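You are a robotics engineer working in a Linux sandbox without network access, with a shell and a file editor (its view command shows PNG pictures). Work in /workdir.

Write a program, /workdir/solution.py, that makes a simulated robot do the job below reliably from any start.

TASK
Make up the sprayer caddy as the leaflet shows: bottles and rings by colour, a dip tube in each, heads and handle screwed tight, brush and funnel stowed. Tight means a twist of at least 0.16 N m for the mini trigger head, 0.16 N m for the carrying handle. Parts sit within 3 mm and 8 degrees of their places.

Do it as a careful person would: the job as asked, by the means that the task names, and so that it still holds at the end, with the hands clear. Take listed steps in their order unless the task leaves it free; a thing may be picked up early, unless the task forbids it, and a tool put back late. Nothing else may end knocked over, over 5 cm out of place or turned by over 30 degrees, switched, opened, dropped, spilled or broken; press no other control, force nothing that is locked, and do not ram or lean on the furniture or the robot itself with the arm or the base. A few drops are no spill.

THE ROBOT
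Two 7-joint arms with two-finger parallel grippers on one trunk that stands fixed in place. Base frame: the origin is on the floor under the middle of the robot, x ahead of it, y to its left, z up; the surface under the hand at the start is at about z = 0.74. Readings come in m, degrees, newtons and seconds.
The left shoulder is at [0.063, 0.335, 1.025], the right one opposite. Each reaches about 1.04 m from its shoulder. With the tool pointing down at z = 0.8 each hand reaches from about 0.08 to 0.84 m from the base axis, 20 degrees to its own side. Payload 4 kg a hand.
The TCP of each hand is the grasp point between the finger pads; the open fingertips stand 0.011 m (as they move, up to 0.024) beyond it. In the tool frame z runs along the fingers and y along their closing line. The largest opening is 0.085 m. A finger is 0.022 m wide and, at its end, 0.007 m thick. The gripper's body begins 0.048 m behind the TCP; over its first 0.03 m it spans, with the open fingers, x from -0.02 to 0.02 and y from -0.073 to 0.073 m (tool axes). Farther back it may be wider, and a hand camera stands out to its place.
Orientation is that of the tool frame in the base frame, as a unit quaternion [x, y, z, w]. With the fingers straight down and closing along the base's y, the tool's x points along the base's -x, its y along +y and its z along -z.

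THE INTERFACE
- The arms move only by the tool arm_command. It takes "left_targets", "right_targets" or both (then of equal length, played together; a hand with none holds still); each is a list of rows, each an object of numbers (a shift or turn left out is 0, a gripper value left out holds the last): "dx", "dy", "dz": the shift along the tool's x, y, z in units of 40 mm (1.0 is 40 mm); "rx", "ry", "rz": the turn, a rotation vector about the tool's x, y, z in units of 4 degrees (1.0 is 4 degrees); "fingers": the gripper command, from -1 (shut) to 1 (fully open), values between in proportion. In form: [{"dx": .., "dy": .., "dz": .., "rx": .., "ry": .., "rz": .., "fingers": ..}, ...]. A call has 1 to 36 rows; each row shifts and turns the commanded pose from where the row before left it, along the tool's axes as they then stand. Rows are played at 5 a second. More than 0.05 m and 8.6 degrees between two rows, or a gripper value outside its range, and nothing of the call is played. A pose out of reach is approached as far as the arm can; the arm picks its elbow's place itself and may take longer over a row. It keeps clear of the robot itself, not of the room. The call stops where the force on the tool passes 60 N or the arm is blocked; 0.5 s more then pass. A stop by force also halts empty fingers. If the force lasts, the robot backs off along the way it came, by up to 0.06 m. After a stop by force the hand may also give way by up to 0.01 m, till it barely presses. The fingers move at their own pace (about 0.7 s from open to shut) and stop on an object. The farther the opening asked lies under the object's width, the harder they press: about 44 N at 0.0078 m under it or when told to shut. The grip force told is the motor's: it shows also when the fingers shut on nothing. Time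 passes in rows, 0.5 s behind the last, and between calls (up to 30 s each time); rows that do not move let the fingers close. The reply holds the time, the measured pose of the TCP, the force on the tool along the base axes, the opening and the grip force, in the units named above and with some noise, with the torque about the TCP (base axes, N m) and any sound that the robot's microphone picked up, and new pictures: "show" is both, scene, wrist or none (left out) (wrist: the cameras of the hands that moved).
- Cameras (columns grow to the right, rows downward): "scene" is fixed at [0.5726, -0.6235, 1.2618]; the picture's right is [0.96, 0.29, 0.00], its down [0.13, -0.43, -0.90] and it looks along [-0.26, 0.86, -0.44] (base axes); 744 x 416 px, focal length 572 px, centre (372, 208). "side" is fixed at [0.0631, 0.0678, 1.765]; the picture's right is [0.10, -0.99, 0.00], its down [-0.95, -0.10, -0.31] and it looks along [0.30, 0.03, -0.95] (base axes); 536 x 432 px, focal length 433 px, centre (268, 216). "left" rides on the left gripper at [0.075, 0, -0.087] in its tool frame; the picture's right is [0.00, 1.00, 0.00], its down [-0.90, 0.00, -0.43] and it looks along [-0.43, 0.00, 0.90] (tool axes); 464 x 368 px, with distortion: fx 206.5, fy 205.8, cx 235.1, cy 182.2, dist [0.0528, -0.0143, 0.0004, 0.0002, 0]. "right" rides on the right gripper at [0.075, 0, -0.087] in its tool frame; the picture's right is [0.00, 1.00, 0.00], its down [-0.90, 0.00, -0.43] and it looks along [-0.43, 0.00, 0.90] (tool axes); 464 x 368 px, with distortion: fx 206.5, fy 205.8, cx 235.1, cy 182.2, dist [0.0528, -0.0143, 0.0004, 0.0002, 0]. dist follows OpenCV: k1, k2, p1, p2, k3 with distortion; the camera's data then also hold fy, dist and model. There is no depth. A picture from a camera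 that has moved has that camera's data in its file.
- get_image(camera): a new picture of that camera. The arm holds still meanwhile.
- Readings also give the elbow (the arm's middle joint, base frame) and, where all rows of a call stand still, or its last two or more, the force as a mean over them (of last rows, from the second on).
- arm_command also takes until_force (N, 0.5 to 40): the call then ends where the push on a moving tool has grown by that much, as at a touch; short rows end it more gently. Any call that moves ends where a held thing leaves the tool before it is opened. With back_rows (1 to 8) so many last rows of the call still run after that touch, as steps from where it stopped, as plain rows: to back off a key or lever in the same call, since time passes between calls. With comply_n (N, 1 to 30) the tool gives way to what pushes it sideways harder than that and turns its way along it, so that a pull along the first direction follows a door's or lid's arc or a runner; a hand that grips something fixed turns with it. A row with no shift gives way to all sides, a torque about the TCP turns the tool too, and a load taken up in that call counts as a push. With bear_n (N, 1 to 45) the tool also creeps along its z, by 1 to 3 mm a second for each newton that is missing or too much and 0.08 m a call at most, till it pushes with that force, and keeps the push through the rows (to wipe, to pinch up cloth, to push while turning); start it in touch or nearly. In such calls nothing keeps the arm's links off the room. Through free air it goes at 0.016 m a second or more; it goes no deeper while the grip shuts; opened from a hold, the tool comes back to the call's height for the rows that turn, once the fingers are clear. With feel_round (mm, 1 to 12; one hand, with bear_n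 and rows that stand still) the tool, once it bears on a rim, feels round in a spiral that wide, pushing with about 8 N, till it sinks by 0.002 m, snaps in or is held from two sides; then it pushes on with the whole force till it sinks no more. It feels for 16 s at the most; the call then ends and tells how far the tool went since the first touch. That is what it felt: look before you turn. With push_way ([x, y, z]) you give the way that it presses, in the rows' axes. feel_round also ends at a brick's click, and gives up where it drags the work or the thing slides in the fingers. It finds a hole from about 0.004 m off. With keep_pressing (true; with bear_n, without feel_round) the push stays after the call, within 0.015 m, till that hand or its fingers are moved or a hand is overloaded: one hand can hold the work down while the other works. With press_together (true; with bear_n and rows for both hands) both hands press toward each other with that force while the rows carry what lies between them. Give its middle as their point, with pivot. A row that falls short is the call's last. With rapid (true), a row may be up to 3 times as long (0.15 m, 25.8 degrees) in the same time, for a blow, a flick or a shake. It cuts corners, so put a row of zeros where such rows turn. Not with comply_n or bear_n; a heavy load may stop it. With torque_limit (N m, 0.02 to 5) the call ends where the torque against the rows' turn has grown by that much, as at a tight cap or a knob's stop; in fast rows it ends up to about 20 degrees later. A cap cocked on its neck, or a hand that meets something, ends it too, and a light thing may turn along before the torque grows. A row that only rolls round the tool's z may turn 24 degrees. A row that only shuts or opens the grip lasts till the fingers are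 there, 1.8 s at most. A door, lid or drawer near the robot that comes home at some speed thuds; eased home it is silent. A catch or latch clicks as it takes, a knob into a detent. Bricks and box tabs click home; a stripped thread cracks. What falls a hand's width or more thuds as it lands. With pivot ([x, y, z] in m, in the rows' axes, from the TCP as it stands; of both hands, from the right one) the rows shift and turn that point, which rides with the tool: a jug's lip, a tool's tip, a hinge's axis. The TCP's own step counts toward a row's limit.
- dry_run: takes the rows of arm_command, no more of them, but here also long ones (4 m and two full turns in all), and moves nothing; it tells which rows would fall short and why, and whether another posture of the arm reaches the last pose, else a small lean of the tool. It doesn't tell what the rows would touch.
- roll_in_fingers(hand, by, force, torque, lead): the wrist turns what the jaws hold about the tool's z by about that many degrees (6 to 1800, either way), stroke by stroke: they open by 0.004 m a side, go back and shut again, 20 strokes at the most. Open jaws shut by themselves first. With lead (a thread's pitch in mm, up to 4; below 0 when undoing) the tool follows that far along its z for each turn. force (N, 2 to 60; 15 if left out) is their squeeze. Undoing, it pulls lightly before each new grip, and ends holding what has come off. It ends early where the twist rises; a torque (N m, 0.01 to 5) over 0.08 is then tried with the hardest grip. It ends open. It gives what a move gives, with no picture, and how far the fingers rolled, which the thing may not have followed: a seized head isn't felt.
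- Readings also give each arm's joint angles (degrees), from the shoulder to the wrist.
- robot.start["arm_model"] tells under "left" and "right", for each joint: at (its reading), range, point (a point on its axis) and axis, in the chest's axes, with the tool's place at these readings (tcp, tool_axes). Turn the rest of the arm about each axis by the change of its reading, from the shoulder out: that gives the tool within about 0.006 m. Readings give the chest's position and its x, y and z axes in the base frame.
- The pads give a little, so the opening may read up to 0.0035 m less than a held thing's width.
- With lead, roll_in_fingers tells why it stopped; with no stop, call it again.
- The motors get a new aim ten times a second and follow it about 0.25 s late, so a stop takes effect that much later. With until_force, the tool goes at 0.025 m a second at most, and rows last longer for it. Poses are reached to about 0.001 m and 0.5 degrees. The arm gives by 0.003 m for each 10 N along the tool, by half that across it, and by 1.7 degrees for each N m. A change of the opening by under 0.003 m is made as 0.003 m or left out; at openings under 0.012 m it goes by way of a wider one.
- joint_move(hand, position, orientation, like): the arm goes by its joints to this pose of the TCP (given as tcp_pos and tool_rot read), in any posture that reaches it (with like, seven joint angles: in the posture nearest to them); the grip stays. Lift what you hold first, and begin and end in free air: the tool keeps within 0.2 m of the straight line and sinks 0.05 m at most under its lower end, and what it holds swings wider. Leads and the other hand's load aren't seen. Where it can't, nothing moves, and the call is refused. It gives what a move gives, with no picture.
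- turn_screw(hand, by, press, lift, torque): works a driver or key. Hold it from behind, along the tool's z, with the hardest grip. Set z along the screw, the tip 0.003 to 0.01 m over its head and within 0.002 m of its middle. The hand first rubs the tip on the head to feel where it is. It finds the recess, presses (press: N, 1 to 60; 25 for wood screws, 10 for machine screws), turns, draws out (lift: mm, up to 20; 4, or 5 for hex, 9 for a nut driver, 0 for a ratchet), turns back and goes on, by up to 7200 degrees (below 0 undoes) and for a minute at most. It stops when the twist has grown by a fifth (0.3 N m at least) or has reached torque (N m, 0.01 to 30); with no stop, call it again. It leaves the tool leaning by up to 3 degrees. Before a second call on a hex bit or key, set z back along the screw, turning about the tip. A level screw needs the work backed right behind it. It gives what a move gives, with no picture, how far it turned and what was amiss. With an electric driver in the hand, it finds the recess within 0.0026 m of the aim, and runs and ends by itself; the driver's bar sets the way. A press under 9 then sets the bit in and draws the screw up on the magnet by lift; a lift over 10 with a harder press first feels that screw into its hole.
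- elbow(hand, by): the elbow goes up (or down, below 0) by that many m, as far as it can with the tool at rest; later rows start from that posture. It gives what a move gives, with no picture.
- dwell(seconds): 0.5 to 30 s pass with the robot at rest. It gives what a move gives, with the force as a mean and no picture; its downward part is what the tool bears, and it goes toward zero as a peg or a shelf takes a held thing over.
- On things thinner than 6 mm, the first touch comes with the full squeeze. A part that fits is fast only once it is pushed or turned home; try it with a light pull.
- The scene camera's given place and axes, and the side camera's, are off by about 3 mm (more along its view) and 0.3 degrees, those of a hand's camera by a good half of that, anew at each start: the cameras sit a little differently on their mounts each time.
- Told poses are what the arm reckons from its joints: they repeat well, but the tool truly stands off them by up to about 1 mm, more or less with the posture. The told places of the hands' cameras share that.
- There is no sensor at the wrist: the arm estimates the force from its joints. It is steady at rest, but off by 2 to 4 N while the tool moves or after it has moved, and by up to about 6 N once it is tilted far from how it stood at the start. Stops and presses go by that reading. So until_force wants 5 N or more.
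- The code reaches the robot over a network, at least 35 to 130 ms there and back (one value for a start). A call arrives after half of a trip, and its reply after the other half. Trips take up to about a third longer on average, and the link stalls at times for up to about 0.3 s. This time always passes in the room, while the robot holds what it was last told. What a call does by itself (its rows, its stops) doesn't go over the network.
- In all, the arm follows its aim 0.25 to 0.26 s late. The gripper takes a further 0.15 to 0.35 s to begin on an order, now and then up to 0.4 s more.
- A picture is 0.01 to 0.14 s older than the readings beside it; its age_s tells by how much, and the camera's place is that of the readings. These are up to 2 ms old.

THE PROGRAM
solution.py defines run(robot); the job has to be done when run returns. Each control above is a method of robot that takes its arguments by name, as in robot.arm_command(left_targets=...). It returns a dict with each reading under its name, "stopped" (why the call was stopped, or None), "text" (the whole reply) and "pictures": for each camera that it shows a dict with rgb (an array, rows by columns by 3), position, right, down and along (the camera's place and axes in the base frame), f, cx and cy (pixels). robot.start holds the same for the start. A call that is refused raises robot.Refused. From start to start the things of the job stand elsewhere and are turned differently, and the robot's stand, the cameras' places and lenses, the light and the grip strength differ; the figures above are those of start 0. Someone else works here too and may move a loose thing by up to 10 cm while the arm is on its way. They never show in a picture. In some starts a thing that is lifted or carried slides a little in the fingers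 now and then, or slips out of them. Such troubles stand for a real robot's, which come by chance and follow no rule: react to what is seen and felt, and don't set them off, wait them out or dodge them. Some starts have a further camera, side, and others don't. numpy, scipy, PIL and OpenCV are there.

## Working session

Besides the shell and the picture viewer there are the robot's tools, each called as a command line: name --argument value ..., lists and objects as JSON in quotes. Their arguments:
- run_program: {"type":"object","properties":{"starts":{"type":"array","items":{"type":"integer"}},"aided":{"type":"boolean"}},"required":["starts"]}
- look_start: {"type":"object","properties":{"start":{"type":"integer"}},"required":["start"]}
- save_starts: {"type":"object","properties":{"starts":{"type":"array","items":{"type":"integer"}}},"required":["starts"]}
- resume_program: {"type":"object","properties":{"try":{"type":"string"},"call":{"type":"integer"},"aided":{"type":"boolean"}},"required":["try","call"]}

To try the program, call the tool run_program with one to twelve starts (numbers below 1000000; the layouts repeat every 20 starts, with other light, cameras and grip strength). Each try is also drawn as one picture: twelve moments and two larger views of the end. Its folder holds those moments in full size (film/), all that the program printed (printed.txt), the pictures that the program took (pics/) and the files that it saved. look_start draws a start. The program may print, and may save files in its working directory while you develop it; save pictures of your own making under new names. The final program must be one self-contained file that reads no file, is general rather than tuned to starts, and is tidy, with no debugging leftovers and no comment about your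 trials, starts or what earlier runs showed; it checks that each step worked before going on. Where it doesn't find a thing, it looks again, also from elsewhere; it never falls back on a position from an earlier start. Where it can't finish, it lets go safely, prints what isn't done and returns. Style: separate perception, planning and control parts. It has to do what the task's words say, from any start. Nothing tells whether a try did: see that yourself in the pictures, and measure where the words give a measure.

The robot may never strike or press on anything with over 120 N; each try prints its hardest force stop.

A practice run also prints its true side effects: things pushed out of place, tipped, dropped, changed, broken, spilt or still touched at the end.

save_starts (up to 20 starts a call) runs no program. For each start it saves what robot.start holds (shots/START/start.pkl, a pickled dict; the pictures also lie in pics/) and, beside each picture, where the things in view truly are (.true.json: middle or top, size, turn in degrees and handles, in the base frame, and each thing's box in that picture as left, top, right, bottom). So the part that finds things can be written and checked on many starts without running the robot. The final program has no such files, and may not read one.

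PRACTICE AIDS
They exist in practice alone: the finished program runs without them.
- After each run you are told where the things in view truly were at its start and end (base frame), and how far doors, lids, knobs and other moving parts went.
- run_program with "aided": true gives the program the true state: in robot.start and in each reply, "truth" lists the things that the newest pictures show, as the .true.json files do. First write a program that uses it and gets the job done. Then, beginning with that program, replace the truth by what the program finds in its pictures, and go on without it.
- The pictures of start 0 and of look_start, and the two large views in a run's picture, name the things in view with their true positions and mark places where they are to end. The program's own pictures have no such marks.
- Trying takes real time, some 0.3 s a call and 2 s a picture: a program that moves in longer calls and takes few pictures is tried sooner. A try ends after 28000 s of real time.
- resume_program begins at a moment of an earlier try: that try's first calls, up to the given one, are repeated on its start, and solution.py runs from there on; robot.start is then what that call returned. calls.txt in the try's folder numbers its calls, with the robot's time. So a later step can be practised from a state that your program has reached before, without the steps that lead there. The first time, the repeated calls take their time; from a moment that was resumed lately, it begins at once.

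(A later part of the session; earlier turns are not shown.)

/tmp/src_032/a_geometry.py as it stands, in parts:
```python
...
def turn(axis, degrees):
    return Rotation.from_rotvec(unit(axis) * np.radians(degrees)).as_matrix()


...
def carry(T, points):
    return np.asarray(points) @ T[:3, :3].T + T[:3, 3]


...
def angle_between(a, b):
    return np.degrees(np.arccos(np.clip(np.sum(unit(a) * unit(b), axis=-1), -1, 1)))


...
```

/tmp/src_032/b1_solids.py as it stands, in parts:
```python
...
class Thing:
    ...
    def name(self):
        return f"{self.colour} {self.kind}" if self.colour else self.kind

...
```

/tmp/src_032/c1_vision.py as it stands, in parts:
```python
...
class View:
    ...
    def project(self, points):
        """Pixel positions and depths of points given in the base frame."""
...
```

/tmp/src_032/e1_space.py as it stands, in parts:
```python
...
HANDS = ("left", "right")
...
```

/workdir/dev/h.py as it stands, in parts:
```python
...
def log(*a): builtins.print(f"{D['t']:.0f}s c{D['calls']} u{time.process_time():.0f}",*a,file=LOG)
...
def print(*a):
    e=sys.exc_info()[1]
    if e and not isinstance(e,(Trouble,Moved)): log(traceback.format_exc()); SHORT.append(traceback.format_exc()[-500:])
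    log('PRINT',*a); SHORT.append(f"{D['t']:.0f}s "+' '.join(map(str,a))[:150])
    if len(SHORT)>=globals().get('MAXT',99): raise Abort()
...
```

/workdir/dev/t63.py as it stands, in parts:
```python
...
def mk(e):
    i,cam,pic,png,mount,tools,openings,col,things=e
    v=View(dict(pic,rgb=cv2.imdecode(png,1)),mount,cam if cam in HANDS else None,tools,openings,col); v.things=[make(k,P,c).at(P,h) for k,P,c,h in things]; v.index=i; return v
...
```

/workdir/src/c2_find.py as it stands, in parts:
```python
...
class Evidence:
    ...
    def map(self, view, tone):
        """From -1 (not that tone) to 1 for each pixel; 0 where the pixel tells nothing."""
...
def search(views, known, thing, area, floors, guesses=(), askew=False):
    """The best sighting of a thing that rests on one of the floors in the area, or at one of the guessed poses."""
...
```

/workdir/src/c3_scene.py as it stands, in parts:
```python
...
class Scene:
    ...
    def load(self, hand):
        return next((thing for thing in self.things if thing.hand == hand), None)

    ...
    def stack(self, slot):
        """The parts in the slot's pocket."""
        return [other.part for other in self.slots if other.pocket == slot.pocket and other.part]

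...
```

```bash
cd /workdir; cat > dev/t72.py <<'E'
from t63 import mk
from cp import *
# rectify the leaflet from the views that show it best
best=[]
for run in ['032_start47','032_start48','032_start51']:
    f=open(f'/workdir/runs/{run}/views.pkl','rb')
    while True:
        try: e=pickle.load(f)
        except Exception: break
        if e[1] not in HANDS or not any(t[0]=='leaflet' for t in e[-1]): continue
        k,P,c,h=[t for t in e[-1] if t[0]=='leaflet'][0]
        pic=e[2]; cen=carry(P,turn(Y,27)@[0,0,.15]); d=cen-pic['position']; 
        a=angle_between(d,pic['along'])
        if a<40: best.append((np.linalg.norm(d)*(1+a/100),run,e,P))
best.sort(key=lambda b:b[0]); ims=[]
for s,run,e,P in best[:2]:
    v=mk(e); ys,zs=np.meshgrid(np.linspace(.2,-.2,900),np.linspace(.298,0,670))
    pts=carry(P,np.stack([0*ys,ys,zs],-1).reshape(-1,3)@turn(Y,27).T); px,_=v.project(pts); px=px.reshape(670,900,2).astype(np.float32)
    ims.append(cv2.remap(v.rgb,px,None,cv2.INTER_CUBIC)); print(run,e[0],s)
cv2.imwrite('/workdir/v/m.png',np.hstack(ims)[...,::-1])
E
cd dev; python3 t72.py
```

```text
032_start47 141 0.36630928177863353
032_start47 174 0.3715145669336498
```

View /workdir/v/m.png

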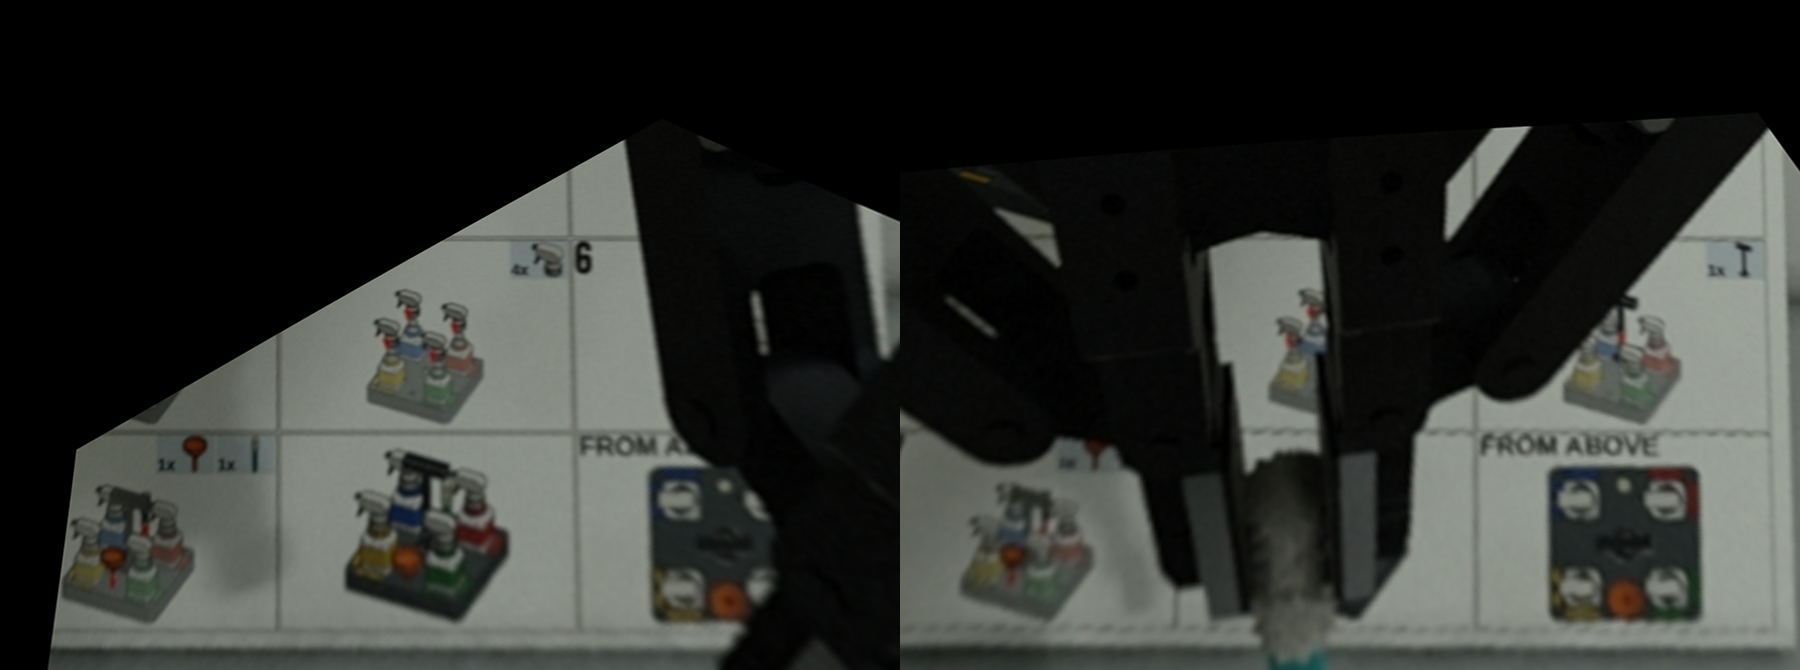

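```bash
cd /workdir; cat > dev/t73.py <<'E'
import glob,re,numpy as np
for d in sorted(glob.glob('/workdir/runs/032_start*'))[:6]:
    L=open(d+'/log.txt').read().split('\n'); seq=[]; name=''; hand=''
    for l in L:
        if ' FIT head' in l or ' FIT handle' in l: seq=[]; w=l.split(); name=w[7] if 'head' in l else 'handle'; hand='left' if ' left ' in l else 'right'
        m=re.search(r'wind ([\d.]+) twist ([-\d.]+) w([\d.]+)',l)
        if m: seq.append(tuple(map(float,m.groups())))
        if '  tight ' in l and 'head' in l:
            idle=np.median([t for a,t,w in seq if a<670]); w0=seq[2][2]
            print(d[-2:],name[:3],hand[0],l.split('tight head')[1],'|',' '.join(f"{a:.0f}:{(t-idle)*100:.0f}{'*' if w>w0+.00015 else ''}" for a,t,w in seq if a>690))
E
python3 dev/t73.py; cat start0/pics/000_scene.json | head -30; python3 -c "
import json,glob
f=sorted(glob.glob('/workdir/shots/0/pics/*side*.true.json'))[0]; d=json.load(open(f)); print(type(d), (d.keys() if isinstance(d,dict) else ''))
for t in (d['things'] if isinstance(d,dict) else d)[:20]: print(t)
" | cut -c1-260
```

```text
45 gre l  from 95 turned 749 spin -44 | 690:4 700:4 710:4 714:-3 718:-3 722:20 726:24 730:24 734:20 738:11* 742:22* 746:30* 749:29*
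45 yel l  from -55 turned 746 spin 170 | 690:-5 700:-3 710:-17 714:9 718:-8 722:-4 726:7 730:9 734:17* 738:33* 741:40* 746:37*
45 red l  from 125 turned 738 spin -3 | 690:14 700:3 710:12 714:7 718:29 722:12 726:14 730:26 734:27* 738:38*
45 blu l  from -55 turned 745 spin 170 | 700:5 710:10 714:-3 718:6 721:-2 725:-3 729:12 733:17* 737:18* 741:32* 745:42*
46 gre r  from -160 turned 721 spin 89 | 700:-12 709:10 713:24 717:29* 721:43*
46 red l  from 125 turned 721 spin 13 | 700:-3 710:-10 714:24 718:49 721:40*
46 blu r  from -10 turned 753 spin -153 | 699:-2 710:2 714:-4 718:-2 722:6 725:2 730:6 733:18 737:8 741:18 745:22* 749:38* 753:36*
46 yel l  from -55 turned 724 spin -169 | 700:10 710:2 714:4 717:40* 721:52* 724:62*
47 gre l  from 140 turned 721 spin 29 | 700:-14 709:5 713:30 717:41 721:68
47 yel l  from 35 turned 753 spin -168 | 700:6 710:0 714:2 718:6 722:4 725:10 729:2 733:15 737:15 741:20 745:22* 749:36* 753:52*
47 red l  from 140 turned 753 spin -4 | 700:-11 710:0 714:5 718:9 722:0 726:-9 730:10 734:14 737:19 741:20 745:19 749:39* 753:41*
47 blu l  from -25 turned 716 spin -131 | 700:1 709:30 713:34 716:43*
48 gre r  from -130 turned 739 spin 101 | 698:1 708:9 712:13 716:11 720:15 724:-4 728:6 732:29 736:35* 739:37*
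48 yel l  from 15 turned 717 spin -102 | 700:8 709:31 713:27* 717:51*
48 red r  from 65 turned 741 spin -66 | 700:4 710:3 713:3 718:6 722:8 726:3 730:7* 733:20* 737:29* 741:32*
48 blu l  from 5 turned 718 spin -103 | 690:0 700:7 709:38* 714:16* 718:34*
49 gre r  from -160 turned 749 spin 60 | 700:15 710:8 714:3 718:5 722:10 726:2 729:16 734:29 738:19 741:33* 745:30* 749:52*
49 yel l  from -45 turned 749 spin 166 | 690:3 700:1 710:-9 714:2 718:-3 722:3 726:1 730:9 734:15 738:15* 742:26* 746:25* 749:36*
49 red l  from 125 turned 722 spin 14 | 690:-8 700:-12 710:22 714:30 718:26* 722:32*
49 blu l  from -40 turned 717 spin -147 | 694:3 704:-1 713:26* 717:48*
50 gre r  from 155 turned 745 spin 19 | 690:-6 700:7 710:5 714:2 718:-2 722:9 726:7 730:7 734:13 737:35* 742:19* 745:26*
50 red l  from 125 turned 717 spin 18 | 690:-4 700:5 710:14 714:23* 718:30*
50 blu l  from -55 turned 753 spin 162 | 690:-8 700:-5 710:2 714:5 718:-8 722:8 726:9 730:11 734:16* 738:14* 741:16* 746:21* 749:26* 753:33*
50 yel r  from 20 turned 745 spin -116 | 699:-2 710:-2 714:-3 718:4 722:7 726:15 729:16 733:11* 737:23* 741:26* 745:29*
{"position": [0.5726, -0.6235, 1.2618], "right": [0.957, 0.2899, 0.0], "down": [0.1289, -0.4256, -0.8957], "along": [-0.2597, 0.8572, -0.4447], "f": 571.5, "cx": 372.0, "cy": 208.0, "age_s": 0.084}<class 'dict'> dict_keys(['time_s', 'things'])
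{'name': 'sprayer caddy', 'centre': [0.434, 0.188, 0.765], 'size': [0.176, 0.176, 0.05], 'yaw': -93.0, 'tilt': 0, 'foot_top_z': [0.74, 0.79], 'box': [194, 155, 276, 234]}
{'name': 'blue square bottle', 'centre': [0.281, 0.458, 0.79], 'size': [0.042, 0.042, 0.101], 'yaw': 3.0, 'tilt': 0, 'foot_top_z': [0.74, 0.841]}
{'name': 'blue neck ring', 'centre': [0.299, 0.25, 0.744], 'size': [0.033, 0.033, 0.009], 'yaw': 65.0, 'tilt': 0, 'foot_top_z': [0.74, 0.749], 'box': [197, 238, 211, 252]}
{'name': 'dip tube', 'centre': [0.505, -0.152, 0.799], 'size': [0.02, 0.02, 0.098], 'yaw': 85.0, 'tilt': 0, 'foot_top_z': [0.75, 0.848], 'box': [379, 163, 386, 172]}
{'name': 'red square bottle', 'centre': [0.335, 0.344, 0.79], 'size': [0.042, 0.042, 0.101], 'yaw': -74.0, 'tilt': 0, 'foot_top_z': [0.74, 0.841], 'box': [153, 210, 178, 236]}
{'name': 'red neck ring', 'centre': [0.246, 0.369, 0.744], 'size': [0.033, 0.033, 0.009], 'yaw': 121.0, 'tilt': 0, 'foot_top_z': [0.74, 0.749], 'box': [144, 255, 159, 269]}
{'name': 'dip tube', 'centre': [0.469, -0.149, 0.799], 'size': [0.02, 0.02, 0.098], 'yaw': 85.0, 'tilt': 0, 'foot_top_z': [0.75, 0.848], 'box': [376, 177, 385, 186]}
{'name': 'yellow square bottle', 'centre': [0.456, 0.36, 0.79], 'size': [0.042, 0.042, 0.101], 'yaw': -153.0, 'tilt': 0, 'foot_top_z': [0.74, 0.841], 'box': [160, 162, 180, 191]}
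{'name': 'yellow neck ring', 'centre': [0.251, 0.103, 0.744], 'size': [0.033, 0.033, 0.009], 'yaw': 88.0, 'tilt': 0, 'foot_top_z': [0.74, 0.749], 'box': [255, 264, 269, 278]}
{'name': 'dip tube', 'centre': [0.433, -0.146, 0.799], 'size': [0.02, 0.02, 0.098], 'yaw': 85.0, 'tilt': 0, 'foot_top_z': [0.75, 0.848], 'box': [374, 192, 383, 200]}
{'name': 'green square bottle', 'centre': [0.358, 0.409, 0.79], 'size': [0.042, 0.042, 0.101], 'yaw': 90.0, 'tilt': 0, 'foot_top_z': [0.74, 0.841], 'box': [126, 198, 154, 224]}
{'name': 'green neck ring', 'centre': [0.249, 0.161, 0.744], 'size': [0.033, 0.033, 0.009], 'yaw': 91.0, 'tilt': 0, 'foot_top_z': [0.74, 0.749], 'box': [231, 262, 245, 276]}
{'name': 'dip tube', 'centre': [0.397, -0.143, 0.799], 'size': [0.02, 0.02, 0.098], 'yaw': 85.0, 'tilt': 0, 'foot_top_z': [0.75, 0.848], 'box': [373, 206, 381, 215]}
{'name': 'neck brush', 'centre': [0.357, -0.14, 0.798], 'size': [0.015, 0.015, 0.1], 'yaw': 85.0, 'tilt': 0, 'foot_top_z': [0.748, 0.848], 'box': [366, 222, 380, 238]}
{'name': 'mini funnel', 'centre': [0.307, -0.136, 0.78], 'size': [0.044, 0.042, 0.064], 'yaw': 85.0, 'tilt': 0, 'foot_top_z': [0.748, 0.812], 'box': [360, 242, 380, 262]}
{'name': 'mini trigger head', 'centre': [0.484, 0.002, 0.758], 'size': [0.05, 0.027, 0.046], 'yaw': 165.0, 'tilt': 103, 'foot_top_z': [0.732, 0.785], 'box': [302, 173, 322, 192]}
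```

```bash
cd /workdir; cat > dev/t74.py <<'E'
import glob,re,numpy as np
R=[]
for d in sorted(glob.glob('/workdir/runs/03[012]_start*')):
    L=open(d+'/log.txt').read().split('\n'); seq=[]
    for i,l in enumerate(L):
        if ' FIT head' in l: seq=[]; name=l.split()[7]; hand='left' if ' left ' in l else 'right'; zs=[]
        if ' in: head True' in l:
            m=re.search(r'calls (\d+) d\[([-\d. ]+)\] r\[([-\d. ]+)\]',l); calls=int(m.group(1)); dd=np.array(m.group(2).split(),float)
            prev=[x for x in L[i-3:i] if 'arm_c' in x][-1]; F=eval(re.search(r'F (\[.*?\])',prev).group(1)); stopped='stopped' in prev
        m=re.search(r'THREAD True sunk ([-\d.]+) wound (\d+)',l)
        if m: sunk=float(m.group(1)); first=int(m.group(2))
        m=re.search(r'wind ([\d.]+) twist ([-\d.]+) w([\d.]+)',l)
        if m: seq.append(tuple(map(float,m.groups())))
        m=re.search(r'tight head from (\S+) turned (\d+) spin (\S+)',l)
        if m:
            start=(float(m.group(1))+first+180)%360-180
            R.append((int(m.group(2)),start,d[-11:],name,hand,calls,dd[2],F[2],stopped,sunk,first,len([s for s in seq if s[0]<670])))
for r in sorted(R): print(*r)
E
python3 dev/t74.py | awk '{printf "%s %s %s %s %s c%s dz%s sunk%s first%s n%s | ", $1,$2,substr($3,1,3) substr($3,10),substr($4,1,1),substr($5,1,1),$6,$7,$10,$11,$12; if (NR%3==0) printf "\n"}'
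```

```text
716 -150.0 03037 b l c2 dz0.2 sunk2.3 first250 n9 | 716 -135.0 03247 b l c2 dz1.0 sunk2.4 first250 n5 | 716 15.0 03036 r l c8 dz1.3 sunk3.8 first250 n4 | 
717 -180.0 03141 y l c5 dz0.5 sunk2.7 first250 n5 | 717 -166.0 03026 y l c2 dz0.8 sunk2.3 first250 n6 | 717 -165.0 03031 y l c2 dz0.8 sunk2.5 first240 n6 | 
717 -165.0 03142 y l c2 dz0.5 sunk3.2 first250 n4 | 717 -150.0 03249 b l c2 dz0.3 sunk2.8 first250 n5 | 717 -105.0 03248 y l c2 dz0.4 sunk2.9 first240 n5 | 
717 0.0 03035 g l c2 dz0.7 sunk3.2 first250 n5 | 717 15.0 03137 g l c26 dz1.2 sunk2.3 first250 n5 | 717 15.0 03250 r l c2 dz1.7 sunk3.5 first250 n4 | 
717 15.0 03252 r l c32 dz0.6 sunk2.4 first250 n4 | 717 75.0 03035 r r c11 dz0.3 sunk2.7 first250 n4 | 717 75.0 03135 r r c8 dz-0.0 sunk2.5 first250 n4 | 
717 75.0 03143 r r c11 dz0.7 sunk2.7 first250 n6 | 718 -105.0 03248 b l c2 dz0.6 sunk3.3 first250 n4 | 720 75.0 03026 r r c2 dz0.8 sunk2.5 first250 n5 | 
721 -165.0 03031 b l c2 dz1.1 sunk2.9 first250 n5 | 721 -165.0 03135 b l c23 dz0.7 sunk2.9 first230 n5 | 721 -165.0 03143 y l c2 dz0.0 sunk2.1 first250 n13 | 
721 -90.0 03253 b r c2 dz0.6 sunk3.2 first250 n5 | 721 15.0 03246 r l c11 dz0.6 sunk2.8 first250 n4 | 721 15.0 03253 r l c2 dz-0.0 sunk3.2 first250 n4 | 
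721 15.0 03256 r l c8 dz1.3 sunk2.5 first250 n5 | 721 30.0 03247 g l c2 dz1.7 sunk2.4 first250 n5 | 721 75.0 03140 r r c5 dz0.4 sunk2.1 first250 n5 | 
721 75.0 03142 r l c17 dz0.3 sunk1.4 first190 n4 | 721 90.0 03037 g r c2 dz1.3 sunk2.6 first250 n5 | 721 90.0 03246 g r c29 dz1.5 sunk2.3 first250 n5 | 
722 15.0 03249 r l c2 dz1.1 sunk2.9 first250 n4 | 724 -165.0 03246 y l c8 dz0.2 sunk2.2 first250 n4 | 724 75.0 03031 r l c17 dz0.3 sunk2.1 first180 n5 | 
725 0.0 03256 g l c2 dz1.8 sunk2.4 first250 n5 | 725 75.0 03030 g r c5 dz1.6 sunk3.0 first250 n5 | 728 75.0 03139 r l c2 dz0.1 sunk2.1 first180 n5 | 
734 -150.0 03137 b l c8 dz0.6 sunk2.5 first250 n4 | 736 -165.0 03142 b l c2 dz0.5 sunk2.7 first250 n4 | 737 0.0 03141 r l c5 dz1.3 sunk3.3 first250 n5 | 
738 15.0 03245 r l c2 dz0.7 sunk3.1 first250 n4 | 739 75.0 03037 r l c8 dz-0.2 sunk1.9 first180 n4 | 739 120.0 03248 g r c2 dz-0.1 sunk3.5 first250 n6 | 
741 -165.0 03035 b l c2 dz4.2 sunk6.4 first210 n22 | 741 -45.0 03248 r r c5 dz0.5 sunk2.8 first250 n15 | 741 15.0 03137 r l c14 dz0.7 sunk2.5 first250 n5 | 
741 15.0 03253 g l c2 dz-0.0 sunk2.6 first250 n4 | 741 75.0 03134 g r c8 dz1.3 sunk2.6 first250 n5 | 741 151.0 03030 b l c2 dz0.5 sunk2.6 first250 n5 | 
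742 -165.0 03036 b l c8 dz0.4 sunk3.6 first250 n4 | 742 -164.0 03141 b l c11 dz0.6 sunk2.7 first250 n5 | 742 -150.0 03139 y l c2 dz0.2 sunk3.0 first250 n4 | 
742 0.0 03251 g l c2 dz0.5 sunk2.4 first250 n4 | 742 75.0 03138 g r c2 dz0.6 sunk2.3 first250 n4 | 742 90.0 03139 g r c2 dz0.5 sunk2.9 first250 n4 | 
742 105.0 03140 g r c20 dz1.2 sunk3.0 first250 n4 | 743 -165.0 03026 b l c2 dz1.0 sunk2.6 first250 n5 | 744 -150.0 03137 y l c5 dz0.6 sunk2.3 first250 n5 | 
745 -166.0 03256 y l c8 dz0.9 sunk2.7 first249 n5 | 745 -165.0 03030 y l c11 dz0.2 sunk2.3 first250 n5 | 745 -165.0 03245 b l c11 dz0.6 sunk4.2 first250 n5 | 
745 -165.0 03256 b l c23 dz-0.3 sunk3.0 first250 n4 | 745 -150.0 03251 b l c5 dz0.9 sunk2.7 first250 n5 | 745 -150.0 03251 y l c2 dz0.2 sunk2.2 first230 n5 | 
745 -91.0 03250 y r c26 dz0.8 sunk2.6 first249 n5 | 745 -60.0 03032 b l c38 dz0.2 sunk2.3 first240 n4 | 745 0.0 03142 g l c2 dz1.0 sunk2.6 first250 n4 | 
745 15.0 03031 g l c2 dz1.6 sunk2.7 first250 n5 | 745 15.0 03032 g l c2 dz1.4 sunk3.0 first250 n4 | 745 45.0 03250 g r c2 dz0.7 sunk3.5 first250 n5 | 
745 75.0 03023 r r c2 dz1.1 sunk2.0 first250 n5 | 745 75.0 03030 r r c5 dz1.3 sunk2.7 first250 n5 | 745 75.0 03032 r r c8 dz2.1 sunk3.4 first250 n5 | 
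745 75.0 03034 r r c2 dz0.8 sunk2.6 first250 n4 | 745 165.0 03135 y l c2 dz-0.3 sunk2.3 first250 n14 | 746 -165.0 03245 y l c5 dz1.0 sunk2.6 first250 n5 | 
746 -150.0 03143 b l c2 dz0.5 sunk2.2 first250 n5 | 746 -1.0 03141 g l c2 dz0.5 sunk2.7 first249 n5 | 746 15.0 03023 g l c11 dz0.8 sunk3.0 first250 n4 | 
749 -180.0 03253 y l c2 dz0.8 sunk2.8 first250 n5 | 749 -165.0 03036 y l c5 dz2.0 sunk4.3 first250 n6 | 749 -165.0 03134 b l c5 dz3.1 sunk2.8 first250 n5 | 
749 -165.0 03134 y l c2 dz0.5 sunk2.6 first250 n7 | 749 -165.0 03249 y l c2 dz0.2 sunk2.1 first240 n4 | 749 -150.0 03140 y l c2 dz0.6 sunk2.5 first250 n4 | 
749 -150.0 03252 b l c5 dz0.1 sunk2.9 first250 n5 | 749 -150.0 03252 y l c2 dz0.8 sunk2.6 first250 n5 | 749 -135.0 03033 y r c38 dz0.9 sunk3.7 first250 n6 | 
749 -15.0 03135 g l c17 dz0.5 sunk3.2 first250 n5 | 749 -15.0 03245 g l c2 dz0.9 sunk2.6 first250 n4 | 749 0.0 03026 g l c2 dz1.4 sunk2.3 first250 n4 | 
749 14.0 03143 g l c2 dz1.3 sunk2.6 first249 n4 | 749 15.0 03138 r l c11 dz1.1 sunk2.8 first250 n4 | 749 75.0 03034 g r c2 dz1.0 sunk2.8 first250 n5 | 
749 75.0 03134 r r c2 dz1.3 sunk2.9 first250 n4 | 749 76.0 03036 g r c5 dz1.0 sunk3.9 first250 n5 | 749 90.0 03249 g r c17 dz1.1 sunk2.6 first250 n5 | 
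749 90.0 03252 g r c2 dz0.7 sunk2.6 first250 n4 | 749 135.0 03034 b l c2 dz0.5 sunk2.5 first250 n4 | 749 135.0 03034 y l c29 dz-0.4 sunk1.8 first200 n6 | 
750 -165.0 03144 y l c5 dz0.8 sunk2.9 first250 n5 | 753 -180.0 03033 b l c8 dz1.4 sunk2.6 first250 n5 | 753 -165.0 03023 y l c11 dz0.7 sunk3.8 first250 n4 | 
753 -165.0 03138 y l c11 dz-0.3 sunk2.2 first220 n4 | 753 -165.0 03144 b l c17 dz0.4 sunk2.6 first250 n4 | 753 -165.0 03250 b l c2 dz0.9 sunk3.4 first250 n4 | 
753 -151.0 03023 b l c2 dz0.1 sunk2.8 first249 n5 | 753 -150.0 03037 y l c2 dz-0.5 sunk2.3 first250 n5 | 753 -150.0 03140 b l c5 dz0.8 sunk2.2 first250 n4 | 
753 -135.0 03247 y l c17 dz0.7 sunk2.2 first190 n4 | 753 -120.0 03246 b r c2 dz0.8 sunk2.7 first250 n6 | 753 15.0 03251 r l c8 dz0.3 sunk2.7 first250 n14 | 
753 30.0 03144 g l c23 dz-0.7 sunk2.8 first250 n5 | 753 30.0 03247 r l c2 dz1.7 sunk2.9 first250 n5 | 757 -150.0 03139 b l c2 dz-0.1 sunk2.7 first250 n5 | 
757 15.0 03033 g l c2 dz2.6 sunk7.2 first250 n5 | 758 -165.0 03035 y l c5 dz4.2 sunk7.8 first250 n5 | 765 75.0 03033 r r c2 dz4.4 sunk7.3 first250 n4 | 
839 -165.0 03032 y l c5 dz4.4 sunk6.9 first250 n6 | 
```

```bash
cd /workdir; cat > dev/t75.py <<'E'
import glob,re,numpy as np
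R=[]
for d in sorted(glob.glob('/workdir/runs/03[012]_start*')):
    L=open(d+'/log.txt').read().split('\n'); info={}; order=0
    for i,l in enumerate(L):
        m=re.search(r' FIT (\w+) at the (\w+) pocket (\w+) tilt (\d+) w(\d+)',l)
        if m: kind,pocket,hand,tilt,w=m.groups()
        m=re.search(r' in: (\w+) True calls (\d+) d\[([-\d. ]+)\] r\[([-\d. ]+)\]',l)
        if m and m.group(1) in('bottle','ring','tube','head'):
            prev=[x for x in L[i-3:i] if 'arm_c' in x][-1]; F=eval(re.search(r'F (\[.*?\])',prev).group(1))
            info[kind,pocket]=(float(m.group(3).split()[2]),F[2],'stopped' in prev,int(tilt),int(w),int(m.group(2)))
        m=re.search(r'tight head from (\S+) turned (\d+) spin (\S+)',l)
        if m and all((k,pocket) in info for k in('bottle','ring','tube','head')):
            order+=1
            R.append([int(m.group(2)),order]+[x for k in('bottle','ring','tube','head') for x in info[k,pocket]])
R=np.array(R,float); early=R[:,0]<730
names=['turned','order']+[k+'_'+x for k in('bottle','ring','tube','head') for x in('dz','F','stopped','tilt','w','calls')]
for k,n in enumerate(names): print(f'{n:16s} early {R[early,k].mean():7.2f}±{R[early,k].std():5.2f} late {R[~early,k].mean():7.2f}±{R[~early,k].std():5.2f}')
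print(early.sum(),(~early).sum())
for d in sorted(glob.glob('/workdir/runs/032_start*')):
    L=open(d+'/log.txt').read().split('\n'); seq=[]
    for l in L:
        if ' FIT handle' in l: seq=[]
        m=re.search(r'wind ([\d.]+) twist ([-\d.]+) w([\d.]+)',l)
        if m: seq.append(tuple(map(float,m.groups())))
        if '  tight handle' in l:
            idle=np.median([t for a,t,w in seq if a<1030]); w0=seq[2][2]
            print(d[-2:],l.split('tight handle')[1],'|',' '.join(f"{a:.0f}:{(t-idle)*100:.0f}{'*' if w>w0+.00015 else ''}" for a,t,w in seq if a>1040))
E
python3 dev/t75.py; grep -B3 -A8 " in: tube" runs/032_start46/log.txt | cut -c1-260 | head -30
```

```text
turned           early  719.64± 3.01 late  748.09±11.40
order            early    2.64± 1.06 late    2.40± 1.12
bottle_dz        early    0.61± 0.63 late    0.58± 0.58
bottle_F         early    2.76± 2.21 late    3.22± 2.42
bottle_stopped   early    0.58± 0.49 late    0.59± 0.49
bottle_tilt      early    0.92± 3.20 late    3.05± 6.79
bottle_w         early   42.00± 0.00 late   42.00± 0.00
bottle_calls     early    2.50± 1.50 late    2.70± 1.83
ring_dz          early    0.10± 0.38 late   -0.00± 0.28
ring_F           early    4.10± 1.71 late    4.95± 1.93
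ring_stopped     early    0.33± 0.47 late    0.20± 0.40
ring_tilt        early    2.67± 4.32 late    1.76± 3.70
ring_w           early   32.00± 0.00 late   32.00± 0.00
ring_calls       early    2.33± 1.37 late    2.07± 0.46
tube_dz          early    0.62± 0.74 late    0.51± 0.69
tube_F           early    3.76± 2.11 late    4.10± 2.17
tube_stopped     early    0.42± 0.49 late    0.32± 0.47
tube_tilt        early   12.28± 4.47 late   11.66± 4.75
tube_w           early   12.00± 0.00 late   12.00± 0.00
tube_calls       early    2.00± 0.00 late    2.00± 0.00
head_dz          early    0.75± 0.52 late    0.90± 1.00
head_F           early    0.74± 1.21 late    1.25± 1.21
head_stopped     early    1.00± 0.00 late    1.00± 0.00
head_tilt        early    1.19± 1.31 late    1.49± 1.82
head_w           early   18.00± 0.00 late   18.00± 0.00
head_calls       early    7.33± 8.31 late    6.98± 7.88
36 82
45  from 15 turned 1085 spin 10 | 1050:6 1060:4 1070:28 1073:20 1077:28* 1081:28* 1085:58*
46  from -165 turned 1080 spin -166 | 1050:2 1059:13 1069:13 1074:27 1078:33 1080:89*
47  from -165 turned 1088 spin -173 | 1050:-5 1060:-4 1069:14 1074:23 1077:19 1081:20 1084:50 1088:81*
48  from -165 turned 1085 spin -170 | 1050:-4 1060:9 1070:20 1074:22 1077:26 1081:17 1085:43*
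49  from 15 turned 1084 spin 11 | 1044:-0 1054:7 1064:15 1073:12 1077:20 1081:56 1084:80*
50  from 15 turned 1081 spin 14 | 1050:-8 1060:12 1070:28 1074:26 1078:30 1081:50*
51  from -165 turned 1083 spin -168 | 1049:2 1059:-0 1069:20 1072:27 1077:11 1080:40 1083:105*
52  from -165 turned 1081 spin -165 | 1050:-8 1060:12 1069:12 1073:14 1077:44 1081:66*
53  from -165 turned 1081 spin -166 | 1050:-1 1060:8 1069:22 1073:36 1077:38 1081:42
56  from -165 turned 1084 spin -169 | 1050:-12 1059:6 1069:10 1073:10 1077:29 1081:26 1084:70*
464s c306 u62    . arm_c r 1 {'until_force': 12.0} [0.4256 0.0505 0.9634] F [0.3, -0.7, 2.4] Mz -0.16 w 0.012 22.8 q [ 45  42   5  62  -8  88 -25]
472s c307 u62    . arm_c r 34 {'until_force': 7.0} [0.4278 0.0513 0.8773] F [-1.2, -0.2, 2.0] Mz -0.16 w 0.012 22.6 q [ 45  46   4  70  -8  76 -24] stopped in row 34 (right hand): the force on the tool changed by as much as was asked; the commanded pose now li
472s c307 u62     . off [1.6 0.6 3.9]
472s c307 u62  in: tube True calls 2 d[1.6 0.6 0.9] r[ 0.  -0.2  0.4] seat [0.4257 0.0503 0.7626]
473s c308 u62    . arm_c r 1  [0.4277 0.0504 0.8772] F [-0.9, 0.9, 0.0] Mz -0.22 w 0.012 22.6 q [ 45  46   4  70  -8  75 -23]
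474s c309 u62    . arm_c r 1  [0.4276 0.0508 0.8771] F [-0.8, 0.6, 0.2] Mz -0.22 w 0.0255 0.1 q [ 45  46   4  70  -8  75 -24]
475s c310 u62    . arm_c r 1  [0.4276 0.0508 0.8772] F [-0.9, 0.5, 0.3] Mz -0.22 w 0.012 24.4 q [ 45  46   4  70  -8  75 -24]
476s c311 u62    . arm_c r 1  [0.4276 0.0508 0.8772] F [-0.9, 0.5, 0.4] Mz -0.22 w 0.012 24.4 q [ 45  46   4  70  -8  75 -24]
477s c312 u62    . arm_c r 1  [0.4276 0.0508 0.8772] F [-0.9, 0.5, 0.2] Mz -0.21 w 0.0255 0.0 q [ 45  46   4  70  -8  75 -24]
480s c313 u62    . arm_c r 5 {'until_force': 12.0} [0.4359 0.0534 0.9209] F [-1.1, -0.7, -1.3] Mz -0.14 w 0.0255 0.0 q [ 44  45   4  64  -8  82 -24]
481s c314 u62    . arm_c r 2  [0.436  0.0533 0.9209] F [-1.2, -0.8, -1.1] Mz -0.13 w 0.0255 0.1 q [ 44  45   4  64  -8  83 -24]
481s c315 u62  recheck caddy True m-0.47 s0.66 d[-0.3  0.   0. ] r[0. 0. 0.]  v76 
--
509s c337 u65    . arm_c r 1 {'until_force': 12.0} [0.4263 0.1504 0.9629] F [0.9, -1.0, 0.5] Mz -0.22 w 0.012 24.7 q [ 50  49   8  47 -17  90 -58]
517s c338 u65    . arm_c r 34 {'until_force': 7.0} [0.4276 0.1498 0.876 ] F [-0.5, -3.1, 4.9] Mz -0.17 w 0.012 25.9 q [ 50  53   8  56 -17  78 -56]
517s c338 u65     . off [ 0.9 -0.3  3.7]
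517s c338 u65  in: tube True calls 2 d[ 0.9 -0.3  0.7] r[-0.2 -0.  -0. ] seat [0.426  0.1506 0.7626]
518s c339 u65    . arm_c r 1  [0.4276 0.1498 0.876 ] F [-0.6, -3.0, 6.2] Mz -0.15 w 0.012 25.5 q [ 50  53   8  56 -17  78 -56]
519s c340 u66    . arm_c r 1  [0.4276 0.1497 0.8761] F [0.4, -2.8, -0.9] Mz -0.16 w 0.0255 0.1 q [ 50  53   8  56 -17  79 -56]
520s c341 u66    . arm_c r 1  [0.4276 0.1497 0.8762] F [0.5, -2.8, -0.9] Mz -0.17 w 0.012 24.5 q [ 50  53   8  56 -17  79 -56]
521s c342 u66    . arm_c r 1  [0.428  0.1501 0.8761] F [0.1, -2.5, 4.5] Mz -0.19 w 0.012 24.5 q [ 50  53   8  56 -17  78 -56]
523s c343 u66    . arm_c r 1  [0.4279 0.1501 0.8761] F [-0.2, -1.7, 0.2] Mz -0.2 w 0.0255 0.1 q [ 50  53   8  56 -17  79 -56]
526s c344 u66    . arm_c r 5 {'until_force': 12.0} [0.4371 0.1472 0.9159] F [0.1, -0.5, -1.4] Mz -0.24 w 0.0255 0.1 q [ 49  52   8  51 -17  85 -56]
526s c344 u66     . off [-0.2 -0.5 -4.1]
526s c345 u66    . arm_c r 2  [0.437  0.1472 0.9156] F [0.1, -0.5, -1.4] Mz -0.23 w 0.0255 0.1 q [ 49  52   8  50 -17  85 -56]
--
556s c368 u70    . arm_c r 1 {'until_force': 12.0} [0.5266 0.0502 0.964 ] F [0.4, -2.2, 0.2] Mz -0.13 w 0.012 24.7 q [ 37  48  10  49 -18  89 -59]
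563s c369 u70    . arm_c r 34 {'until_force': 7.0} [0.5277 0.0508 0.8767] F [-1.8, -2.0, 6.8] Mz -0.06 w 0.012 24.3 q [ 38  52  11  58 -19  77 -55]
563s c369 u70     . off [1.1 1.1 3.5]
563s c369 u70  in: tube True calls 2 d[1.1 1.1 0.5] r[-0.  -0.2  0.3] seat [0.5259 0.0507 0.7626]
```

```bash
cd /workdir; python3 - <<'E'
import cv2,numpy as np
a=cv2.imread('/workdir/start0/pics/000_scene.png'); b=cv2.imread('/workdir/start0/pics/000_side.png')
a=cv2.resize(a,None,fx=2,fy=2,interpolation=cv2.INTER_CUBIC)
cv2.imwrite('v/m.png',a)
E
ls runs | head -30; ls runs/001*/pics | head; ls start0 start0/pics
```

```text
002_start3
003_start0
004_start0
005_start0
006_start0
007_start0
008_start0
009_start0
010_start0
011_start0
012_start0
013_start0
014_start0
015_start1
015_start2
015_start3
015_start4
015_start5
015_start6
016_start0
016_start1
016_start2
016_start3
016_start4
016_start5
016_start6
016_start7
016_start8
016_start9
017_start10
start0:
pics

start0/pics:
000_left.json
000_left.png
000_right.json
000_right.png
000_scene.json
000_scene.png
000_side.json
000_side.pngls: cannot access 'runs/001*/pics': No such file or directory
```

View /workdir/v/m.png

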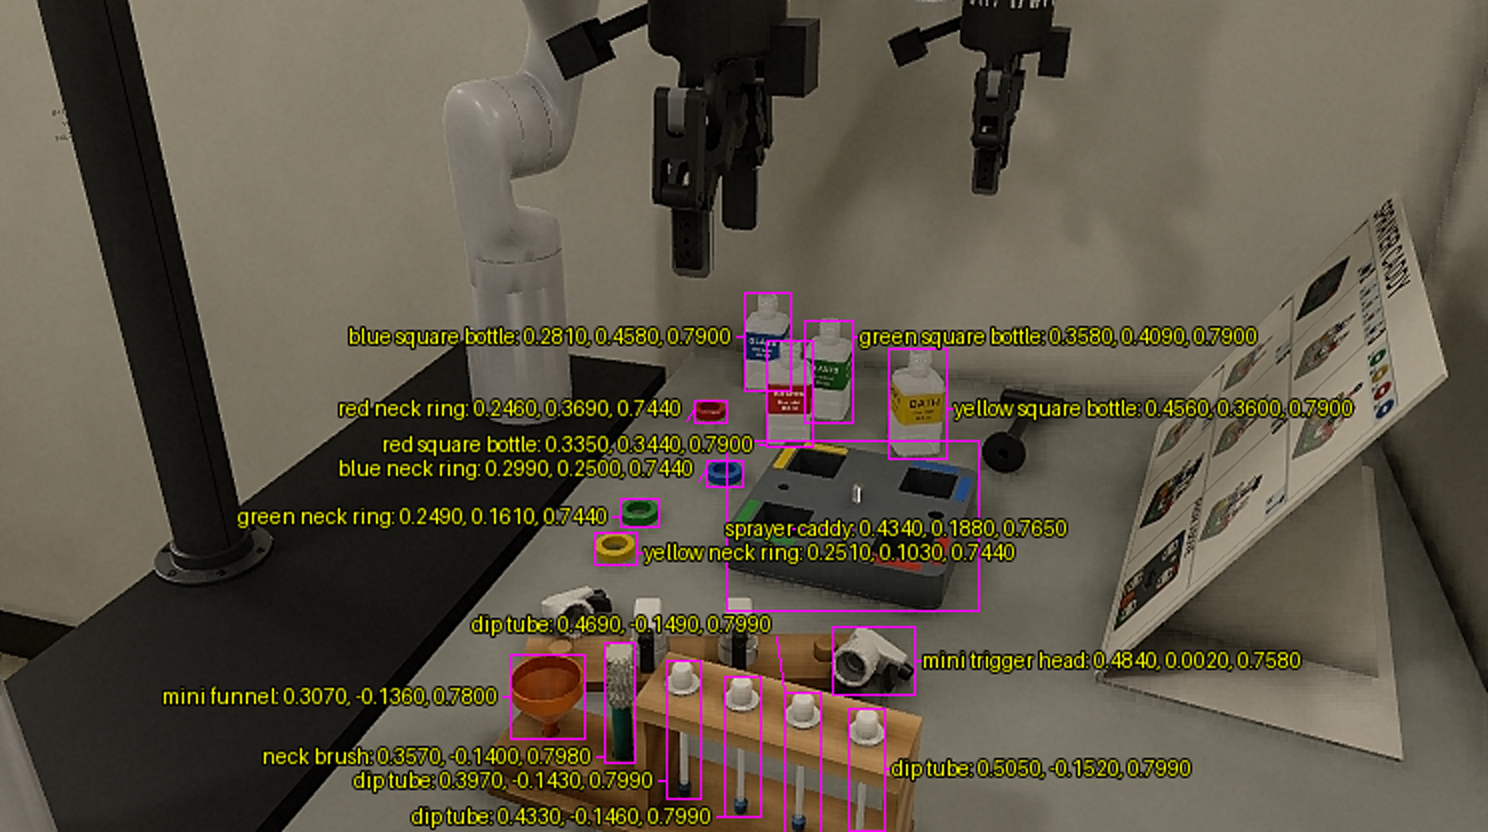

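```bash
cd /workdir; for r in 002_start3 003_start0 004_start0; do echo $r; ls runs/$r runs/$r/pics | tr '\n' ' ' | cut -c1-900; echo; done
```

```text
002_start3
runs/002_start3: pics  runs/002_start3/pics: 000_left.json 000_left.png 000_right.json 000_right.png 000_scene.json 000_scene.png 000_side.json 000_side.png 

003_start0
runs/003_start0: calls.txt film film.png log.pkl pics printed.txt solution.py  runs/003_start0/pics: 000_left.json 000_left.png 000_right.json 000_right.png 000_scene.json 000_scene.png 000_side.json 000_side.png 004_left.json 004_left.png 006_left.json 006_left.png 008_left.json 008_left.png 011_left.json 011_left.png 013_left.json 013_left.png 017_left.json 017_left.png 022_right.json 022_right.png 

004_start0
runs/004_start0: calls.txt film film.png log.pkl pics printed.txt solution.py  runs/004_start0/pics: 000_left.json 000_left.png 000_right.json 000_right.png 000_scene.json 000_scene.png 000_side.json 000_side.png 004_left.json 004_left.png 006_left.json 006_left.png 008_left.json 008_left.png 011_left.json 011_left.png 013_left.json 013_left.png 015_left.json 015_left.png 018_left.json 018_left.png 020_left.json 020_left.png 022_left.json 022_left.png 025_left.json 025_left.png 033_right.json 033_right.png 036_right.json 036_right.png 038_right.json 038_right.png 040_right.json 040_right.png 042_right.json 042_right.png 044_right.json 044_right.png 047_right.json 047_right.png 049_right.json 049_right.png 051_right.json 051_right.png 054_right.json 054_right.png 056_right.json 056_right.png 058_right.json 058_right.png 061_right.json 061_right.png 062_scene.json 062_scene.png 063_side.js
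```

```bash
cd /workdir; python3 - <<'E'
import cv2,glob,numpy as np
fs=sorted(glob.glob('runs/003_start0/pics/0[0-2][1-9]*left.png'))+sorted(glob.glob('runs/004_start0/pics/0[0-2]*left.png'))[1:]
ims=[]
for f in fs[:15]:
    im=cv2.resize(cv2.imread(f),(310,245)); cv2.putText(im,f[5:8]+f[-13:-9],(3,14),0,.5,(0,255,255),1); ims.append(im)
while len(ims)%5: ims.append(0*ims[0])
cv2.imwrite('v/m.png',np.vstack([np.hstack(ims[i:i+5]) for i in range(0,len(ims),5)]))
E
```

```text
(no output)
```

View /workdir/v/m.png

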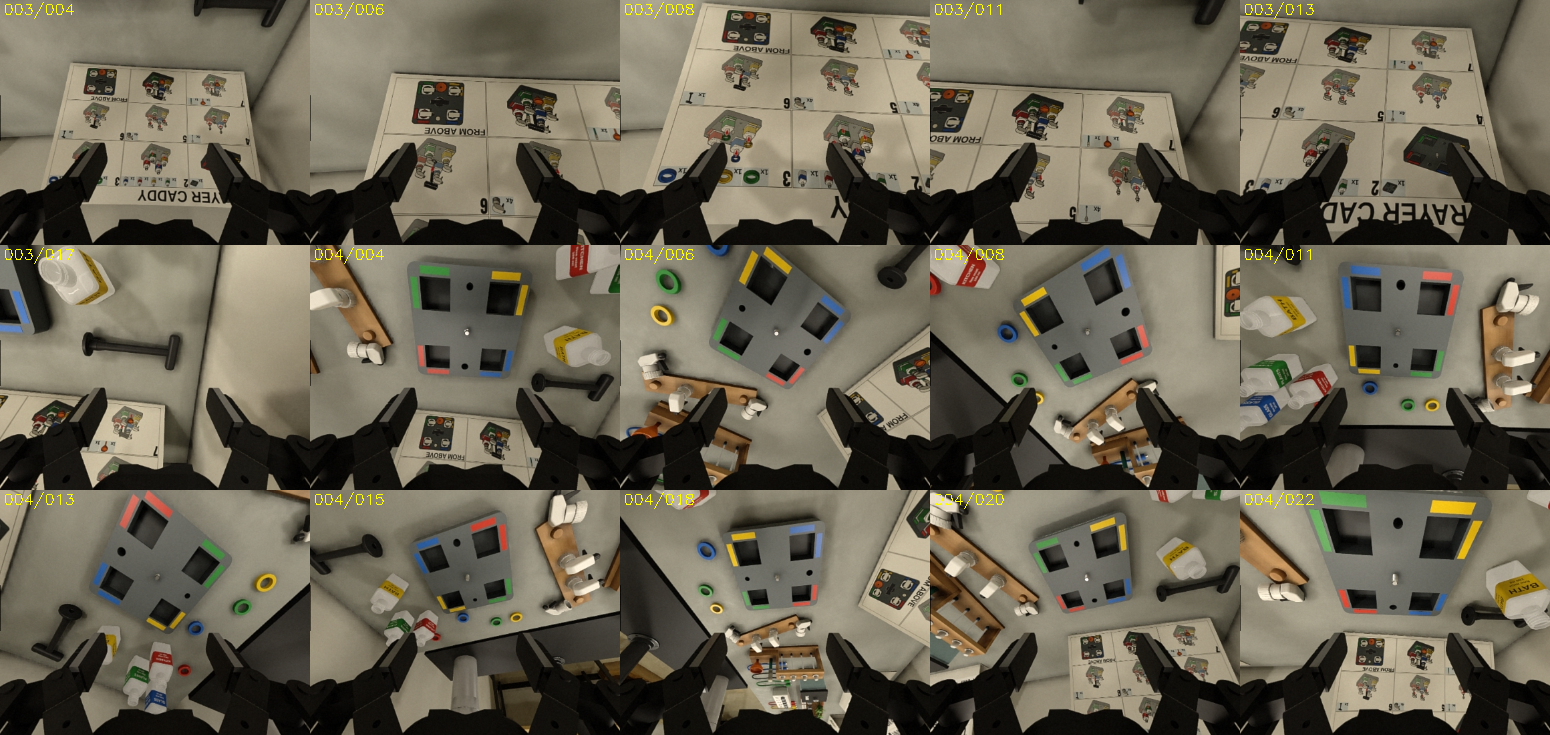

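```bash
cd /workdir; python3 - <<'E'
import cv2,numpy as np
im=cv2.imread('runs/003_start0/pics/006_left.png')[115:215,135:385]
im=cv2.resize(im[::-1,::-1],None,fx=7,fy=7,interpolation=cv2.INTER_LANCZOS4)
cv2.imwrite('v/m.png',im)
E
```

```text
(no output)
```

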